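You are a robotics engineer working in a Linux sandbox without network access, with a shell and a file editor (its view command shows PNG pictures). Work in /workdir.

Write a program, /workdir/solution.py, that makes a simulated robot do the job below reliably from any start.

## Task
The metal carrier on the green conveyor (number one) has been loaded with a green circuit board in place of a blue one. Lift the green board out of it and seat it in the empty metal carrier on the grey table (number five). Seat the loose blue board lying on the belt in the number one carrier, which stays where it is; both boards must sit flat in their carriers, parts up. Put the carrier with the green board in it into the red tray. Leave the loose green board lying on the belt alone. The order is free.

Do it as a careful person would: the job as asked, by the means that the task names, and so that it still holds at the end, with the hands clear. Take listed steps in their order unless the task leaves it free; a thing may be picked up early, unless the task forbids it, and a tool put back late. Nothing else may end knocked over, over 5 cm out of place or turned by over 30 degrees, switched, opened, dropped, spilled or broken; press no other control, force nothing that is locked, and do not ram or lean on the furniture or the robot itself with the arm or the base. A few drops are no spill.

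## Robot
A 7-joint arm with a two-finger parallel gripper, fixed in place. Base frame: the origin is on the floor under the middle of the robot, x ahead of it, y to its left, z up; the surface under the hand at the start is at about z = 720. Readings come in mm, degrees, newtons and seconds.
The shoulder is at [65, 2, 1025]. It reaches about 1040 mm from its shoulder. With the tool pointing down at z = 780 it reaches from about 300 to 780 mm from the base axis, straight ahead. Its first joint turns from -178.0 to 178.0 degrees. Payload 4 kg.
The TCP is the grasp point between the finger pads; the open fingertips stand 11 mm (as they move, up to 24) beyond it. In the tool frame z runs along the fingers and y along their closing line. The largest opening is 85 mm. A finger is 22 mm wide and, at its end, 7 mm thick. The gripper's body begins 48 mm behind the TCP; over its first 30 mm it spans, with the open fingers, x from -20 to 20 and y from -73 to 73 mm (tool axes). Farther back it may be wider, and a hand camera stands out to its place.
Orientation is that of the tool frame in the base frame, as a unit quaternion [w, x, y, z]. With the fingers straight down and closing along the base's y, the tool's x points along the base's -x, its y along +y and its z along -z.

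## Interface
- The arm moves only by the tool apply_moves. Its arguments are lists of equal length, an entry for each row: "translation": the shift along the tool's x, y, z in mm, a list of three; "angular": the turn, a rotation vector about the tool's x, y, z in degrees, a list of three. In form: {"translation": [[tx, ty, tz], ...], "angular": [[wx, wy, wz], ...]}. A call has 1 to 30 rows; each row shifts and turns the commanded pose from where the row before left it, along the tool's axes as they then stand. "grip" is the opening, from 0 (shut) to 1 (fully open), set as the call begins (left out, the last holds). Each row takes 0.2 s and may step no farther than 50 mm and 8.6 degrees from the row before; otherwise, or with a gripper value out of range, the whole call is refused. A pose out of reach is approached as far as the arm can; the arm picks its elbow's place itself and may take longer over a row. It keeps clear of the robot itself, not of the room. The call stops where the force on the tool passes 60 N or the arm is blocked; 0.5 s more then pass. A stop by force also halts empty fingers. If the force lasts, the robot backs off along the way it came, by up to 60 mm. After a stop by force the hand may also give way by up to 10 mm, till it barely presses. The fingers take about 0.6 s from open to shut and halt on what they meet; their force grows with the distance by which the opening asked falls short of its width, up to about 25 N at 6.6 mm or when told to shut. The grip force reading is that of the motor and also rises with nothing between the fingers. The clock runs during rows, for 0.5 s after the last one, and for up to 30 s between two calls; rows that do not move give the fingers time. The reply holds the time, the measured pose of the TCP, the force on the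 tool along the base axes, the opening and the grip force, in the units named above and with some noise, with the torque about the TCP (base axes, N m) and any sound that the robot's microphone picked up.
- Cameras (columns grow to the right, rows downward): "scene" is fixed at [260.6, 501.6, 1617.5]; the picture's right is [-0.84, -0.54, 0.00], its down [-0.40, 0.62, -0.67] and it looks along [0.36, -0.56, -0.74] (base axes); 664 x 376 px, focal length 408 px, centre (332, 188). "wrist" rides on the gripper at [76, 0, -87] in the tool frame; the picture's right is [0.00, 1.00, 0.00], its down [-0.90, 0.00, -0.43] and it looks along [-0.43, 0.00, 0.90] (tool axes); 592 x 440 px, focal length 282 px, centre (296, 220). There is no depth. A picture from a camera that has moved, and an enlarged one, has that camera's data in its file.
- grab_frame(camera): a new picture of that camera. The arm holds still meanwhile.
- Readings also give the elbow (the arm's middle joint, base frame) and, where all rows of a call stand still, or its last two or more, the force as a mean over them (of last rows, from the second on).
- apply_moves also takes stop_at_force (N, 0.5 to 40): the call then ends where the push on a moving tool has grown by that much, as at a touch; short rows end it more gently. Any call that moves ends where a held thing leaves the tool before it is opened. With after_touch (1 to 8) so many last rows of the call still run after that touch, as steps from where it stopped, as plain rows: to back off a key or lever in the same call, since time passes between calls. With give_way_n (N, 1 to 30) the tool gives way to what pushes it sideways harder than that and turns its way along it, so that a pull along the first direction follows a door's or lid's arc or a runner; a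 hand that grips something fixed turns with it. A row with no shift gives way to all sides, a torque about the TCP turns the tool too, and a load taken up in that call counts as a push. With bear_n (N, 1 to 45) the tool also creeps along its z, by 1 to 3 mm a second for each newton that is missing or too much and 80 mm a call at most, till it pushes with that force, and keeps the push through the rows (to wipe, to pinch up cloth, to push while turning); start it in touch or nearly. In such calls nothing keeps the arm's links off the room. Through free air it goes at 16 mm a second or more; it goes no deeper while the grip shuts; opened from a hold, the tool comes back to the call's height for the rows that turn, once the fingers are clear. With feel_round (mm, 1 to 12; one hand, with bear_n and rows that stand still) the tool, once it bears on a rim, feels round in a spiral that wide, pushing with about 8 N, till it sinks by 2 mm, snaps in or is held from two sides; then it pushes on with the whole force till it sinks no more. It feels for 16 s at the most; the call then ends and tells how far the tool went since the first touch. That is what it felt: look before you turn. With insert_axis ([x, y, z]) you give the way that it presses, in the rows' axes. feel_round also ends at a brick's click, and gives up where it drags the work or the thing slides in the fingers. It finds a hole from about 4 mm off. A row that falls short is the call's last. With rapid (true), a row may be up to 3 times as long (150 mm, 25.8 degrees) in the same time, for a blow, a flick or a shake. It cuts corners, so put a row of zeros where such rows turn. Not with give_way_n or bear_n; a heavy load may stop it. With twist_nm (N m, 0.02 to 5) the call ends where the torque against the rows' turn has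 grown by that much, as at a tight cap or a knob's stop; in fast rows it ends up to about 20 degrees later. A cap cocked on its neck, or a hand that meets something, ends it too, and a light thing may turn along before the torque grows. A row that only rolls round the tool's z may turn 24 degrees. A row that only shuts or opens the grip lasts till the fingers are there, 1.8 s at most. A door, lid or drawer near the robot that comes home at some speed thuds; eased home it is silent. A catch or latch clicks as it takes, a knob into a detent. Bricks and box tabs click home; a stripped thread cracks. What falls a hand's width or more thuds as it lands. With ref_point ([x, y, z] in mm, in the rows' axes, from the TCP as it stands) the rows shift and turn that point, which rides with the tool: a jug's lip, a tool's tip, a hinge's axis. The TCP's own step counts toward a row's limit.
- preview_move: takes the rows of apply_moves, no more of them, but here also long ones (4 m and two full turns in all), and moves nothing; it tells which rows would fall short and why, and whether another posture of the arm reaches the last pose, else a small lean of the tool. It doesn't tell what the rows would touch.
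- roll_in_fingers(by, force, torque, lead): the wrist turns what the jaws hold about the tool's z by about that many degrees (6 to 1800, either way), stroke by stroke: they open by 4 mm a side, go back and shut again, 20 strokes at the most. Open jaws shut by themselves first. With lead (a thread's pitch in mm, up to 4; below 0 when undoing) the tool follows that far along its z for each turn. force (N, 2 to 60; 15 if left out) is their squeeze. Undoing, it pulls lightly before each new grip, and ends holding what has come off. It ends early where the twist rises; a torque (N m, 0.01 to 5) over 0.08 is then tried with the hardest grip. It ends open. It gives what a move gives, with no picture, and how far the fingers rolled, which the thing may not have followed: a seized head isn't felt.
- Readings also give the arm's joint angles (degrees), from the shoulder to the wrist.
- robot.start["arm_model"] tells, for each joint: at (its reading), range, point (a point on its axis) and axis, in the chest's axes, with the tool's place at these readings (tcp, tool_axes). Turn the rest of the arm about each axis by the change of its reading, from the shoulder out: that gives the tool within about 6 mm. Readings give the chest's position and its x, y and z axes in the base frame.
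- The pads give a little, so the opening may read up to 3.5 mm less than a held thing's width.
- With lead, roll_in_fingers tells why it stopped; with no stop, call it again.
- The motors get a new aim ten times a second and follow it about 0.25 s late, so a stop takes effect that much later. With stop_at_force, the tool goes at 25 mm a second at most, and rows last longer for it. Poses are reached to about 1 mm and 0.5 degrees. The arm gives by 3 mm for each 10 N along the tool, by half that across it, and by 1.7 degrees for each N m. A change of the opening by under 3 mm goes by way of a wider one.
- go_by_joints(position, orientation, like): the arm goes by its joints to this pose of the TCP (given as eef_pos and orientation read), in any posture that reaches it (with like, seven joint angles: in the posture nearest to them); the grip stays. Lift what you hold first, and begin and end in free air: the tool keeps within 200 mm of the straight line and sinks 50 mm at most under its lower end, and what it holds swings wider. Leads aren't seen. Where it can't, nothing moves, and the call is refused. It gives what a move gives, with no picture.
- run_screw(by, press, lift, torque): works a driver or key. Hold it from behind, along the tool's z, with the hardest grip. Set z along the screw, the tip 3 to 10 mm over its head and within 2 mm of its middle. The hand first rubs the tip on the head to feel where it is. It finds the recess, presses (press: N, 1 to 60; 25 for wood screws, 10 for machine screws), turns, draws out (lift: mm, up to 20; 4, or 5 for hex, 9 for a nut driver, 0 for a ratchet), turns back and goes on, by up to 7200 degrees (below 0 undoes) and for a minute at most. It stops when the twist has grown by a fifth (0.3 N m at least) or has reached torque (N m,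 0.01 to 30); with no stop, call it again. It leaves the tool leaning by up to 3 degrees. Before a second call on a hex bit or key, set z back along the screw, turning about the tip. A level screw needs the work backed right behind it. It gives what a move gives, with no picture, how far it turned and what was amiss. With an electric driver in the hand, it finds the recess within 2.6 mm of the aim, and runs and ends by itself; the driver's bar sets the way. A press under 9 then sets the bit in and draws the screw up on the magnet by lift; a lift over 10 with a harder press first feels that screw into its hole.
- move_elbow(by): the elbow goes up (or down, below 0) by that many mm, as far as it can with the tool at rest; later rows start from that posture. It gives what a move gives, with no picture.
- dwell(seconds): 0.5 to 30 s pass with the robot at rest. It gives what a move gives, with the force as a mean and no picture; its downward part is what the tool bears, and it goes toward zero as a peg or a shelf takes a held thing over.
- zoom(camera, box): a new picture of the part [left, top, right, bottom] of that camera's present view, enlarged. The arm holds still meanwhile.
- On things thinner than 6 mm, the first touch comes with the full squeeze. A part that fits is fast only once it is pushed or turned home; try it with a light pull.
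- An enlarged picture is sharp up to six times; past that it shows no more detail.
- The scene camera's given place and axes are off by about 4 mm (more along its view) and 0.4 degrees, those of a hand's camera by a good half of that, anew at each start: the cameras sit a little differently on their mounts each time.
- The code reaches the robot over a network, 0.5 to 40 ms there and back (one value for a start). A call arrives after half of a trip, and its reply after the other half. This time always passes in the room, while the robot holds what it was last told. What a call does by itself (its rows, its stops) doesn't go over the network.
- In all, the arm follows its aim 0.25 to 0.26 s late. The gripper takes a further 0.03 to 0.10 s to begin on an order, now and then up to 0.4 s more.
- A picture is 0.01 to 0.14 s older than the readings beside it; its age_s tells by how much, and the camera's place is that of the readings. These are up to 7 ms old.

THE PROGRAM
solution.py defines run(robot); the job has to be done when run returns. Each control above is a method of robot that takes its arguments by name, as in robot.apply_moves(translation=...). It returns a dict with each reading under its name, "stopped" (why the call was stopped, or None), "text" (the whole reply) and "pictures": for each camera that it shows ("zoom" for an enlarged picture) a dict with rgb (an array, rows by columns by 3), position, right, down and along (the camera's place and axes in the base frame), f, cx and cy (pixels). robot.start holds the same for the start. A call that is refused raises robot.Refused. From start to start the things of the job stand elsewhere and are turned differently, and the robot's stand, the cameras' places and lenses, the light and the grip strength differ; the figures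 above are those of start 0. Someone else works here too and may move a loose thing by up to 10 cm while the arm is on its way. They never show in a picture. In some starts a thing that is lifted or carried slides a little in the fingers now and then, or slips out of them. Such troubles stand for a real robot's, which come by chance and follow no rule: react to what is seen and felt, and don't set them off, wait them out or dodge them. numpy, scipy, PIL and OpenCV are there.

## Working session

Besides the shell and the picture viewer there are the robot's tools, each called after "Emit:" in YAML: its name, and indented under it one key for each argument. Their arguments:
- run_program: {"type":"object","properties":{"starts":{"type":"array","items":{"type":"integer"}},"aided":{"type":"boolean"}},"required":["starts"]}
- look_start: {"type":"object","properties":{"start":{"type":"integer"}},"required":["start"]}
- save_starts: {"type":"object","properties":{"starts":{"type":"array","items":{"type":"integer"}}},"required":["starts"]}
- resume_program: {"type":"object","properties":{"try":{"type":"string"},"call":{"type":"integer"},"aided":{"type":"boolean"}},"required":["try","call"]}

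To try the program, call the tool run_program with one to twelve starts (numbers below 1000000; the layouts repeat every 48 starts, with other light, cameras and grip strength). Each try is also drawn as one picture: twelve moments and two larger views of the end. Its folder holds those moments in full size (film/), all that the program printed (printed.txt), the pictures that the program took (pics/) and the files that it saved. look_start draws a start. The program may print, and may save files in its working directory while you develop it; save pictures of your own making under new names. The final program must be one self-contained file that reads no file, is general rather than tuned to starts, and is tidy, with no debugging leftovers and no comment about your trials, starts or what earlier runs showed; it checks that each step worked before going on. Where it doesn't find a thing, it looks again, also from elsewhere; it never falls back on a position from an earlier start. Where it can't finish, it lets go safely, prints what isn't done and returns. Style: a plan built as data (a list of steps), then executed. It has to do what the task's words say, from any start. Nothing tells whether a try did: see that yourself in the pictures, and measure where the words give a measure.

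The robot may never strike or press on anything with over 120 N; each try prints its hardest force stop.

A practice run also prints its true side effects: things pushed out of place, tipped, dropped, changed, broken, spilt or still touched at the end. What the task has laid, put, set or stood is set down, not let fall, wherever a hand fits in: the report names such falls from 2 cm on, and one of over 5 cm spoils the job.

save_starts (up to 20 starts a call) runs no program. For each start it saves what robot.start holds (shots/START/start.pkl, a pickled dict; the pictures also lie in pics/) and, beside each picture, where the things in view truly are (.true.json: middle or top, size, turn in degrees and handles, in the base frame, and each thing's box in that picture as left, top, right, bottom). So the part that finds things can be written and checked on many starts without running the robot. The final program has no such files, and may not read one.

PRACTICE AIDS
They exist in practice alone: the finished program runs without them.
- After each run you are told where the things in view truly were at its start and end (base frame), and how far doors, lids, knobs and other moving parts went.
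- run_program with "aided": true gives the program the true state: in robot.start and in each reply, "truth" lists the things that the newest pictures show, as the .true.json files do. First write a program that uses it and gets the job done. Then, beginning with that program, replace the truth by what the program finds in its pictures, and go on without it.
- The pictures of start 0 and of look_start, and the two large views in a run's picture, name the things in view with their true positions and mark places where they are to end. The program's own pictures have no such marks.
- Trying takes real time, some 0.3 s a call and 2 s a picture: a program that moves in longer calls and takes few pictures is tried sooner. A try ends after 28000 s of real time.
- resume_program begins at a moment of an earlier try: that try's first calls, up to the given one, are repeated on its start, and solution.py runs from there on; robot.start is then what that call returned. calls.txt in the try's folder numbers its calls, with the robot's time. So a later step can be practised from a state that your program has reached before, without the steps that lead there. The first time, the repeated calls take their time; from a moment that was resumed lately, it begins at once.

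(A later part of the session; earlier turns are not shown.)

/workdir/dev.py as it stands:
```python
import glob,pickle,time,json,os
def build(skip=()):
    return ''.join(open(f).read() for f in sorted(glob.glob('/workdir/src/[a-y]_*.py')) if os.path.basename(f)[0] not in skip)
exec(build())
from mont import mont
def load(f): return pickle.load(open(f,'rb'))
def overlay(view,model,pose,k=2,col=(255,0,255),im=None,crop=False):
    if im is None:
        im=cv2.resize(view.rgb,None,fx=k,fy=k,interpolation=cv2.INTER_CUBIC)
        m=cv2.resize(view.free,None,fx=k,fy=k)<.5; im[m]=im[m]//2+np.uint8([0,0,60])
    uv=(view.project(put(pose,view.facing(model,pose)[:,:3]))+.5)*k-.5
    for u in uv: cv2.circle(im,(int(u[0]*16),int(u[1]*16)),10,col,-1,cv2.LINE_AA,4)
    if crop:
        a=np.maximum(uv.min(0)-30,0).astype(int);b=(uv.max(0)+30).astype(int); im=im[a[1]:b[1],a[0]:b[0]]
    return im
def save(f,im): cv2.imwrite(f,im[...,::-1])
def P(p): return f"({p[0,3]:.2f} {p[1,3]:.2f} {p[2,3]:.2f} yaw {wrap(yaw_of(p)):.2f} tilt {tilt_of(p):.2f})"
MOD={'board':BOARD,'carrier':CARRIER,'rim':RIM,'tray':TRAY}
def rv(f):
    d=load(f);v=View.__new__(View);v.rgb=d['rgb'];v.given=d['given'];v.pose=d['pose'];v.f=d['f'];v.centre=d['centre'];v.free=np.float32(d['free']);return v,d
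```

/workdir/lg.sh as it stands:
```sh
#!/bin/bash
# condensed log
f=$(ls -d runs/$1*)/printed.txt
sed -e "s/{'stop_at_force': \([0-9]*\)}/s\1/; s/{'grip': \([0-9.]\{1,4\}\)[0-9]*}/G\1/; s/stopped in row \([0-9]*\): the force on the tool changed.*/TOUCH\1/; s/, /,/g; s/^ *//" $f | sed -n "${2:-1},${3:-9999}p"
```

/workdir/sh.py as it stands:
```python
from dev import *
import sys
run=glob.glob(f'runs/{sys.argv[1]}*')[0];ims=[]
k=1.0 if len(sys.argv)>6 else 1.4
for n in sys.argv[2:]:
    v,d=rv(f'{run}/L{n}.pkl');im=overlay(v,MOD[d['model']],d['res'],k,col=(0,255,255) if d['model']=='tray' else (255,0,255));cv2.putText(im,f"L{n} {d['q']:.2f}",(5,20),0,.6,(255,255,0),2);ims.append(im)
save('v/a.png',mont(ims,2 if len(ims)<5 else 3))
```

```bash
cd /workdir; ./lg.sh 010 1 110 | cut -c1-170
```

```text
find the cell
#1 t6 n0  [466.4,-63.9,1070.4] F[-0.3,0.3,-1.1] g85.0 q[38,15,62,92,-16,77,26]  
find the parts
#2 t10 n14  [485.4,-263.0,1017.1] F[-0.3,1.2,0.2] g85.0 q[0,31,55,82,-30,77,57]  
sweep 68 720.0 ['0.58(488.6 -102.3 720.0 y6.9 t0.0)','0.38(541.4 -94.3 720.0 y6.9 t0.0)','0.37(483.8 -31.9 720.0 y0.0 t0.0)']
L1 carrier q0.87 (487.7 -101.9 719.7 y8.6 t0.1) from (488.6 -102.3 720.0 y6.9 t0.0) s3.6
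sweep 160 720.0 ['0.98(503.0 -458.9 720.0 y58.2 t0.0)','0.53(525.5 -413.9 720.0 y0.0 t0.0)','0.49(525.5 -101.4 720.0 y0.0 t0.0)']
L2 tray q0.73 (501.7 -461.0 720.0 y58.2 t0.0) from (503.0 -458.9 720.0 y58.2 t0.0) s1.8
#6 t14 n17  [755.1,-314.1,1048.1] F[-0.4,-0.4,0.3] g85.0 q[-19,54,44,30,-52,82,39]  
sweep 62 851.0 ['0.30(833.1 -498.3 851.0 y-81.8 t0.0)','0.21(854.4 -160.8 851.0 y-90.0 t0.0)','0.18(924.4 -498.3 851.0 y0.0 t0.0)']
sweep 62 873.0 ['0.41(853.0 -169.6 873.0 y-90.0 t0.0)','0.17(846.7 -228.4 873.0 y90.0 t0.0)','0.15(911.7 -180.9 873.0 y65.5 t0.0)']
L3 board q0.79 (852.9 -170.3 873.1 y-89.9 t0.2) from (853.0 -169.6 873.0 y-90.0 t0.0) s3.3
L4 board q0.77 (832.3 -497.4 852.2 y-82.0 t0.2) from (833.1 -498.3 851.0 y-81.8 t0.0) s3.1
#10 t26 n19  [755.4,36.4,1047.6] F[0.2,-0.1,0.3] g85.0 q[28,43,55,61,-42,66,20]  
sweep 62 851.0 ['0.37(825.9 122.6 851.0 y-73.6 t0.0)','0.18(862.1 -188.6 851.0 y-87.3 t0.0)','0.17(868.4 -124.9 851.0 y-90.0 t0.0)']
sweep 62 873.0 ['0.37(853.2 -171.0 873.0 y-90.0 t0.0)','0.17(870.7 -111.0 873.0 y-90.0 t0.0)','0.17(912.0 7.8 873.0 y0.0 t0.0)']
L5 board q0.81 (825.9 122.7 851.5 y-72.5 t0.2) from (825.9 122.6 851.0 y-73.6 t0.0) s3.0
calibrate the hand camera
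#13 t38 n18  [822.0,-188.3,956.6] F[0.8,-0.1,0.0] g85.0 q[-14,61,36,35,-58,76,65]  
L6 board q0.85 (853.9 -170.0 873.3 y-89.9 t0.2) from (853.0 -170.2 873.0 y-90.0 t0.0) s2.8
#15 t41 n12  [815.8,-162.5,956.4] F[0.3,0.4,-0.1] g85.0 q[8,54,52,58,-53,55,27]  
L7 board q0.88 (853.3 -170.1 873.6 y-89.9 t0.1) from (853.0 -170.2 873.0 y-90.0 t0.0) s3.0
#17 t44 n12  [831.5,-140.9,957.0] F[0.0,-0.2,0.8] g85.0 q[14,66,69,36,-43,72,-34]  
L8 board q0.85 (852.5 -169.9 873.4 y-89.9 t0.2) from (853.0 -170.2 873.0 y-90.0 t0.0) s2.9
MOUNT [-0.84  0.5   0.41] [ 0.08 -0.07  0.01]
seat the green board in carrier five
PICK green w54 m1.00 at (853.3 -169.1 873.0 y-89.9 t0.0) tool (851.5 -169.6 900.5 y-179.9 t25.0)
#19 t46 n3 G1.0 [831.5,-140.9,957.1] F[0.6,0.3,0.0] g85.0 q[14,66,69,36,-43,72,-34]  
#20 t49 n14  [825.0,-170.3,961.2] F[0.4,0.7,0.4] g85.0 q[-1,59,49,41,-54,71,32]  
L9 board q0.87 (853.3 -169.1 872.9 y-89.9 t0.0) from (853.3 -169.1 873.0 y-89.9 t0.0) s3.2
#22 t50 n3 G0.8 [825.0,-170.2,961.3] F[0.3,-0.8,0.3] g68.1 q[-1,59,49,41,-54,71,32]  
#23 t52 n6  [850.5,-169.2,936.8] F[-0.4,0.6,0.8] g68.1 q[-3,64,48,33,-54,70,29]  
#24 t54 n8 s5 [851.7,-169.3,912.0] F[0.5,0.3,-0.1] g68.1 q[-3,64,47,36,-54,67,31]  
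#25 t56 n4 s5 [851.7,-170.2,899.4] F[-0.2,1.2,-0.1] g68.1 q[-2,65,46,37,-54,66,32]  
#26 t56 n1 s5 [851.7,-170.5,900.7] F[0.1,0.2,-0.1] g68.1 q[-3,65,47,36,-54,67,32]  
#27 t57 n1 s5 [851.3,-168.8,901.4] F[0.8,0.5,1.4] g68.1 q[-2,65,46,38,-54,66,32]  
#28 t58 n1 s5 [851.9,-170.4,900.3] F[-0.1,0.8,-0.2] g68.1 q[-3,65,46,37,-54,66,32]  
#29 t58 n1 s5 [851.5,-169.5,900.3] F[-0.3,0.9,-0.4] g68.1 q[-2,65,46,38,-54,66,32]  
#30 t60 n3 G0.0 [851.5,-169.7,900.7] F[-0.1,-0.5,0.3] g53.6 q[-2,65,46,38,-54,66,32]  
#31 t62 n7  [851.0,-169.3,910.3] F[-0.6,-0.6,-0.5] g53.6 q[-3,64,46,37,-54,67,31]  
#32 t68 n30  [517.5,-7.6,949.9] F[-0.5,0.3,0.0] g53.6 q[64,53,91,102,-38,63,-39]  
#33 t72 n17  [470.0,16.3,857.9] F[1.0,0.3,-0.3] g53.6 q[67,63,87,112,-47,60,-47]  
L10 carrier q0.91 (488.4 -101.5 719.7 y8.5 t0.1) from (487.8 -102.1 720.0 y8.5 t0.0) s2.9
#35 t76 n17  [485.9,-100.7,794.1] F[0.0,0.0,-0.3] g53.6 q[48,64,75,116,-58,44,-29]  
L11 board q0.81 (486.9 -101.9 762.3 y-171.3 t1.8) from (486.8 -102.4 766.4 y-171.3 t0.1) s3.1
INHAND True [-0.17 -0.51 -4.12] [-1.86  0.3  -0.03]
#37 t78 n5 s5 [488.9,-98.3,781.0] F[0.3,-0.3,-0.5] g53.6 q[49,67,74,115,-59,43,-31]  
#38 t78 n1 s5 [487.4,-98.0,779.9] F[0.3,-0.1,-0.8] g53.6 q[49,66,74,116,-60,42,-30]  
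#39 t79 n1 s5 [487.2,-100.1,781.1] F[-1.3,-0.6,0.0] g53.6 q[49,66,74,116,-59,42,-30]  
#40 t80 n1 s5 [486.6,-99.2,779.3] F[0.4,0.2,0.3] g53.6 q[49,67,74,115,-59,42,-30]  
#41 t80 n1 s5 [488.0,-99.5,780.3] F[0.7,-0.7,0.3] g53.6 q[49,66,74,115,-59,43,-31]  
L12 board q0.81 (488.7 -101.8 748.4 y-171.8 t0.2) from (489.0 -101.7 748.5 y-171.9 t0.1) s3.9
INHAND True [ 0.28  0.06 -0.13] [-0.11 -0.05  0.03]
L13 rim q0.81 (487.9 -101.2 720.0 y8.6 t0.0) from (488.4 -101.4 720.0 y8.5 t0.0) s3.3
#43 t81 n1 s5 [486.6,-99.1,779.0] F[0.8,0.8,-0.3] g53.6 q[49,66,74,116,-60,42,-30]  
#44 t82 n1 s5 [486.6,-99.1,780.0] F[0.0,-0.5,-0.1] g53.6 q[49,66,74,116,-60,42,-30]  
#45 t83 n1 s5 [487.5,-98.8,778.9] F[-0.3,0.6,-0.6] g53.6 q[49,67,74,115,-59,42,-31]  
#46 t85 n14 s3 [487.3,-98.8,774.9] F[0.0,-0.3,0.1] g53.6 q[49,67,73,116,-60,41,-30] TOUCH11
#47 t87 n3 G0.79 [487.4,-98.8,774.9] F[-0.2,-0.3,0.4] g67.4 q[49,67,73,116,-60,41,-30]  
#48 t89 n10  [487.6,-98.2,808.4] F[0.3,-1.0,-0.1] g67.4 q[50,64,77,115,-55,45,-32]  
#49 t91 n5  [482.0,-69.6,825.8] F[1.2,-0.1,-0.3] g67.4 q[55,63,80,115,-52,48,-37]  
L14 rim q0.83 (488.0 -101.2 720.4 y8.6 t0.5) from (487.9 -101.2 720.0 y8.6 t0.0) s2.9
L15 board q0.82 (487.7 -101.2 742.9 y-171.3 t0.1) from (488.1 -101.3 743.0 y8.6 t0.0) s3.7
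put carrier five into the red tray
PICK five w68 m1.00 at (488.1 -101.3 720.0 y8.6 t0.0) tool (488.1 -101.3 745.1 y98.6 t0.0)
#52 t93 n3 G1.0 [482.0,-69.6,825.8] F[0.7,-0.2,-0.5] g85.3 q[55,63,80,115,-52,48,-37]  
#53 t95 n9  [487.8,-108.4,830.2] F[-0.4,-0.3,0.9] g85.3 q[26,51,68,107,-54,63,-18]  
L16 rim q0.85 (488.1 -100.8 719.6 y8.5 t0.2) from (488.1 -101.3 720.0 y8.6 t0.0) s3.0
#55 t96 n3 G0.96 [487.8,-108.4,830.2] F[-0.4,0.7,0.4] g82.4 q[26,51,68,107,-54,63,-18]  
#56 t98 n6  [488.3,-99.7,780.0] F[0.6,0.5,0.3] g82.4 q[25,55,64,109,-60,58,-15]  
#57 t100 n8 s5 [488.3,-102.4,756.2] F[-0.6,-0.7,-0.4] g82.4 q[24,58,62,109,-64,56,-12]  
#58 t101 n1 s5 [488.1,-100.4,757.7] F[0.3,-0.8,0.0] g82.4 q[24,58,62,109,-64,57,-13]  
#59 t102 n4 s5 [488.5,-100.2,744.5] F[-0.1,-0.7,0.2] g82.4 q[24,59,61,110,-65,55,-12]  
#60 t103 n1 s5 [488.2,-101.4,745.1] F[0.4,-0.2,-1.1] g82.4 q[23,59,61,109,-65,56,-12]  
#61 t104 n3 G0.0 [488.0,-101.5,745.2] F[0.6,0.4,0.1] g68.1 q[23,59,61,109,-65,56,-12]  
#62 t106 n7  [488.2,-101.8,755.7] F[-0.1,0.3,-0.6] g68.1 q[24,58,62,109,-63,57,-13]  
#63 t113 n30  [484.9,-151.9,1030.2] F[0.1,-0.9,-2.0] g68.1 q[24,34,75,85,-33,86,-13]  
#64 t119 n28  [468.4,-498.8,1028.3] F[-0.3,0.2,-1.5] g68.1 q[-42,54,38,28,-31,103,108]  
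L17 tray q0.98 (501.5 -458.9 720.0 y58.2 t0.0) from (501.7 -461.0 720.0 y58.2 t0.0) s1.8
#66 t125 n26  [500.9,-459.3,794.2] F[-0.5,0.4,-1.6] g68.1 q[-31,61,36,61,-33,67,113]  
L18 rim q0.38 (499.2 -447.7 769.4 y139.1 t7.3) from (500.4 -459.7 769.0 y138.2 t0.4) s3.2
L19 rim q0.27 (496.7 -449.8 769.2 y138.9 t5.5) from (498.4 -462.0 769.3 y138.2 t7.3) s3.1
L20 rim q0.28 (496.7 -449.5 769.7 y134.4 t7.5) from (502.4 -457.4 769.1 y138.3 t6.7) s3.1
L21 rim q0.41 (497.8 -454.3 774.6 y135.0 t22.2) from (496.4 -464.2 769.9 y138.1 t14.3) s3.2
L22 rim q0.30 (490.8 -456.2 767.4 y133.6 t13.4) from (504.5 -455.1 769.6 y138.3 t13.7) s3.0
INHAND False [-0.  0.  0.] [-0.  0. -0.]
#68 t126 n2 s5 [501.9,-458.8,787.1] F[0.2,0.0,-0.7] g68.1 q[-31,62,36,60,-33,67,113]  
#69 t129 n10 s5 [503.3,-458.4,757.0] F[0.5,-0.7,-1.7] g68.1 q[-31,64,36,62,-36,64,114]  
#70 t131 n18 s3 [502.1,-459.1,754.1] F[1.0,-0.2,0.9] g68.1 q[-31,64,36,62,-36,64,114] TOUCH8
#71 t132 n3 G0.89 [502.1,-459.1,754.2] F[0.6,0.2,-0.9] g76.4 q[-31,64,36,62,-36,64,114]  
#72 t135 n10  [503.0,-458.6,789.8] F[-0.2,0.6,0.3] g76.4 q[-31,61,36,61,-34,67,113]  
#73 t136 n6  [506.6,-453.8,838.5] F[-0.2,0.7,-0.2] g76.4 q[-31,58,36,59,-32,72,111]  
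L23 rim q0.62 (503.1 -456.8 728.3 y138.7 t2.3) from (501.7 -459.3 728.9 y138.2 t0.2) s3.1
L24 board q0.84 (502.1 -459.4 747.0 y-41.5 t0.0) from (502.4 -457.4 751.2 y138.7 t2.3) s3.7
make room round carrier five
PICK five w68 m1.00 at (503.1 -456.8 728.3 y138.7 t2.3) tool (502.3 -457.5 753.3 y-131.3 t2.3)
#76 t140 n3 G1.0 [506.6,-453.9,838.5] F[-0.3,-0.4,0.5] g85.2 q[-31,58,36,59,-32,72,111]  
#77 t141 n4  [505.4,-456.3,838.4] F[0.7,0.2,-0.5] g85.2 q[-33,58,35,57,-33,73,112]  
L25 carrier q0.76 (502.1 -459.2 724.4 y138.3 t0.2) from (503.1 -456.8 728.3 y138.7 t2.3) s3.0
did not work: carrier five lies elsewhere than planned
make room round carrier five
PICK five w68 m1.00 at (501.6 -459.5 723.0 y138.3 t0.0) tool (501.6 -459.5 748.1 y-131.7 t0.0)
#79 t143 n3 G1.0 [505.4,-456.2,838.4] F[0.0,-0.7,-1.1] g85.2 q[-33,58,35,57,-33,73,112]  
#80 t145 n4  [506.2,-455.6,832.1] F[-0.5,-0.5,-0.2] g85.2 q[-31,59,37,58,-33,72,112]  
L26 carrier q0.78 (502.0 -459.1 724.2 y138.3 t0.3) from (501.6 -459.5 723.0 y138.3 t0.0) s3.1
#82 t146 n3 G0.96 [506.2,-455.6,832.1] F[0.5,0.4,-0.4] g82.3 q[-31,59,37,58,-33,72,112]  
#83 t148 n6  [501.6,-459.4,783.0] F[-0.4,-0.2,0.5] g82.3 q[-32,62,35,60,-34,67,113]  
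#84 t150 n8 s5 [502.1,-459.2,760.1] F[0.4,-0.1,0.1] g82.3 q[-32,64,34,61,-34,65,114]  
#85 t151 n4 s5 [502.1,-460.8,748.4] F[0.3,0.6,0.3] g82.3 q[-32,65,36,61,-36,64,114]  
#86 t152 n1 s5 [501.7,-458.1,748.1] F[0.3,0.3,0.7] g82.3 q[-32,65,35,61,-36,64,114]  
```

```bash
cd /workdir; ./lg.sh 010 261 520 | cut -c1-150 | grep -n -v '^#' | grep -v sweep | head -120
```

```text
1:seat the green board in carrier five
2:PICK green w54 m1.00 at (497.2 -187.1 743.0 y-29.3 t0.0) tool (496.8 -188.8 770.5 y-119.3 t25.0)
6:L64 board q0.85 (497.3 -186.9 742.9 y-29.3 t0.1) from (497.2 -187.1 743.0 y-29.3 t0.0) s3.2
16:L65 carrier q0.87 (497.2 -186.9 719.7 y-29.4 t0.3) from (497.3 -186.7 720.0 y-29.5 t0.0) s2.9
18:L66 board q0.84 (496.6 -186.5 768.0 y-29.3 t0.3) from (496.2 -186.5 767.5 y-29.4 t0.3) s3.2
19:INHAND True [0.31 0.11 0.51] [ 0.02 -0.02  0.03]
21:L67 board q0.83 (497.5 -186.8 749.1 y-29.3 t0.1) from (497.3 -187.1 749.5 y-29.2 t0.1) s4.0
22:INHAND True [-0.    0.38 -0.37] [ 0.03 -0.03 -0.1 ]
23:L68 rim q0.80 (497.2 -186.5 720.0 y-29.4 t0.0) from (497.1 -187.0 720.0 y-29.4 t0.0) s3.3
29:L69 rim q0.84 (497.3 -186.8 720.2 y-29.4 t0.3) from (497.2 -186.5 720.0 y-29.4 t0.0) s2.9
30:L70 board q0.85 (497.6 -186.9 743.0 y-29.3 t0.1) from (497.3 -186.8 743.0 y-29.4 t0.0) s3.7
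31:put carrier five into the red tray
32:PICK five w68 m1.00 at (497.3 -186.8 720.0 y-29.4 t0.0) tool (497.3 -186.8 745.1 y60.6 t0.0)
36:L71 rim q0.69 (495.2 -191.5 719.8 y-29.3 t1.0) from (497.3 -186.8 720.0 y-29.4 t0.0) s3.1
37:did not work: carrier five lies elsewhere than planned
38:put carrier five into the red tray
39:PICK five w68 m1.00 at (494.9 -191.4 720.0 y-29.3 t0.0) tool (494.9 -191.4 745.1 y60.7 t0.0)
42:L72 rim q0.68 (494.1 -192.5 720.1 y-29.3 t0.5) from (494.9 -191.4 720.0 y-29.3 t0.0) s3.0
51:L73 tray q0.98 (502.2 -459.8 720.0 y58.2 t0.0) from (501.5 -458.9 720.0 y58.2 t0.0) s1.8
53:L74 rim q0.30 (490.6 -455.0 768.8 y-39.9 t6.6) from (501.4 -460.2 768.8 y-41.8 t0.5) s3.1
54:L75 rim q0.26 (486.7 -463.3 767.5 y-37.5 t8.6) from (503.5 -457.8 769.0 y-41.8 t6.8) s3.2
55:L76 rim q0.42 (502.8 -459.9 769.9 y-38.1 t9.7) from (499.3 -462.5 769.0 y-41.9 t7.2) s3.1
56:L77 rim q0.49 (498.3 -452.3 775.2 y-37.1 t20.8) from (505.5 -455.6 769.6 y-41.8 t13.8) s3.2
57:L78 rim q0.50 (493.6 -472.7 771.6 y-37.5 t14.2) from (497.3 -464.8 769.5 y-41.9 t14.2) s3.3
58:INHAND False [-0.  0.  0.] [ 0. -0.  0.]
63:did not work: something is in the way
64:put carrier five into the red tray
66:L79 tray q0.98 (502.0 -459.7 720.0 y58.2 t0.0) from (502.2 -459.8 720.0 y58.2 t0.0) s1.8
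70:L80 rim q0.32 (497.9 -446.7 767.1 y138.1 t2.8) from (502.2 -459.8 767.4 y138.1 t0.2) s3.1
71:L81 rim q0.22 (498.0 -444.5 765.2 y139.9 t4.2) from (500.1 -462.1 767.6 y138.1 t7.2) s3.1
72:L82 rim q0.30 (494.9 -449.8 766.3 y139.0 t6.2) from (504.3 -457.4 767.5 y138.0 t6.8) s3.1
73:L83 rim q0.36 (504.6 -466.9 771.0 y142.2 t17.9) from (498.1 -464.4 768.3 y138.1 t14.2) s3.1
74:L84 rim q0.39 (490.3 -455.0 768.2 y141.3 t14.8) from (506.3 -455.1 768.1 y138.0 t13.8) s3.0
75:INHAND False [-0.  0.  0.] [ 0. -0.  0.]
82:L85 rim q0.63 (498.8 -461.9 729.2 y138.6 t1.6) from (502.7 -459.6 728.4 y138.5 t0.0) s3.0
83:L86 board q0.82 (498.4 -464.3 746.9 y138.6 t0.1) from (499.0 -462.5 752.2 y138.6 t1.6) s3.7
84:seat the green board in carrier five
85:PICK green w54 m1.00 at (498.4 -464.3 746.9 y138.6 t0.1) tool (499.1 -462.6 774.4 y48.6 t25.0)
89:L87 board q0.85 (498.6 -464.5 746.9 y138.6 t0.3) from (498.4 -464.3 746.9 y138.6 t0.1) s3.2
100:L88 carrier q0.92 (499.1 -464.6 723.7 y138.5 t0.1) from (498.8 -461.9 729.2 y138.6 t1.6) s2.9
103:L89 board q0.80 (499.5 -465.4 768.0 y138.5 t1.8) from (499.3 -465.1 771.8 y138.4 t0.1) s3.1
104:INHAND True [-0.31  0.14 -3.84] [-1.67 -0.17  0.18]
106:L90 board q0.77 (498.9 -464.9 750.6 y138.5 t0.2) from (498.8 -464.7 750.5 y138.6 t0.3) s3.9
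107:INHAND True [-0.19  0.08  0.08] [ 0.12  0.04 -0.04]
108:L91 rim q0.65 (498.7 -464.0 723.0 y138.6 t0.0) from (499.0 -464.8 723.0 y138.6 t0.0) s3.3
118:L92 rim q0.90 (498.7 -464.4 724.2 y138.6 t0.4) from (498.7 -464.0 723.0 y138.6 t0.0) s2.9
119:L93 board q0.83 (498.8 -464.3 746.9 y138.5 t0.1) from (498.5 -464.7 746.0 y138.6 t0.0) s3.7
120:seat the blue board in carrier one
121:PICK blue w54 m1.00 at (826.0 122.8 851.0 y-72.6 t0.0) tool (824.5 121.8 878.5 y-162.6 t25.0)
125:L94 board q0.85 (826.2 124.0 851.0 y-72.5 t0.1) from (826.0 122.8 851.0 y-72.6 t0.0) s3.2
137:did not work: the blue board slipped out of the fingers
138:seat the blue board in carrier one
139:PICK blue w54 m1.00 at (824.9 117.0 960.4 y-72.5 t0.0) tool (823.4 116.0 987.9 y-162.5 t25.0)
142:L95 board q0.12 (815.5 108.5 961.1 y-69.4 t4.8) from (824.9 117.0 960.4 y-72.5 t0.0) s3.2
145:L96 board q0.86 (826.2 126.1 851.2 y-71.4 t0.0) from (825.7 126.2 851.0 y-70.9 t0.0) s3.2
147:L97 board q0.86 (826.4 126.4 851.6 y-71.4 t0.1) from (826.2 126.1 851.0 y-71.4 t0.0) s3.2
148:did not work: the blue board lies elsewhere than planned
149:seat the blue board in carrier one
150:PICK blue w54 m1.00 at (826.4 126.4 851.0 y-71.4 t0.0) tool (825.0 125.4 878.5 y-161.4 t25.0)
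153:L98 board q0.85 (826.4 126.5 851.2 y-71.4 t0.1) from (826.4 126.4 851.0 y-71.4 t0.0) s3.2
168:L99 carrier q0.89 (853.2 -168.9 850.2 y-90.2 t0.1) from (853.3 -169.1 850.0 y-89.9 t0.0) s2.9
170:L100 board q0.87 (852.6 -170.3 899.4 y-90.4 t0.5) from (852.4 -169.4 898.6 y-90.4 t0.5) s3.2
171:INHAND True [0.88 0.23 0.77] [-0.1  -0.    0.06]
174:L101 board q0.82 (852.7 -168.6 878.2 y-90.4 t0.4) from (852.6 -168.9 878.4 y-90.3 t0.3) s3.9
175:INHAND True [-0.36  0.11 -0.13] [ 0.08  0.07 -0.05]
176:L102 rim q0.85 (853.4 -168.9 850.0 y-90.2 t0.0) from (853.3 -168.8 850.0 y-90.2 t0.0) s3.3
182:L103 rim q0.99 (853.1 -168.5 850.3 y-90.2 t0.3) from (853.4 -168.9 850.0 y-90.2 t0.0) s2.9
183:L104 board q0.82 (853.4 -168.1 872.9 y-89.9 t0.1) from (853.2 -168.6 873.0 y-90.2 t0.0) s3.7
184:inspect the work
187:L105 rim q0.93 (498.7 -464.4 724.2 y138.6 t0.3) from (498.5 -464.7 723.0 y138.6 t0.0) s3.6
188:L106 board q0.87 (499.0 -464.1 746.9 y138.5 t0.1) from (498.6 -464.6 746.0 y138.6 t0.0) s4.6
190:L107 tray q0.98 (501.9 -459.3 720.0 y58.2 t0.0) from (502.0 -459.7 720.0 y58.2 t0.0) s2.0
192:L108 rim q0.97 (853.1 -168.5 850.2 y-90.2 t0.3) from (853.2 -168.6 850.0 y-90.2 t0.0) s2.7
193:L109 board q0.86 (853.4 -168.2 872.9 y-89.9 t0.0) from (853.1 -168.7 873.0 y-90.2 t0.0) s3.3
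195:cpu 80
```

```bash
cd /workdir; python3 sh.py 010 18 23 71 92
```

```text
(no output)
```

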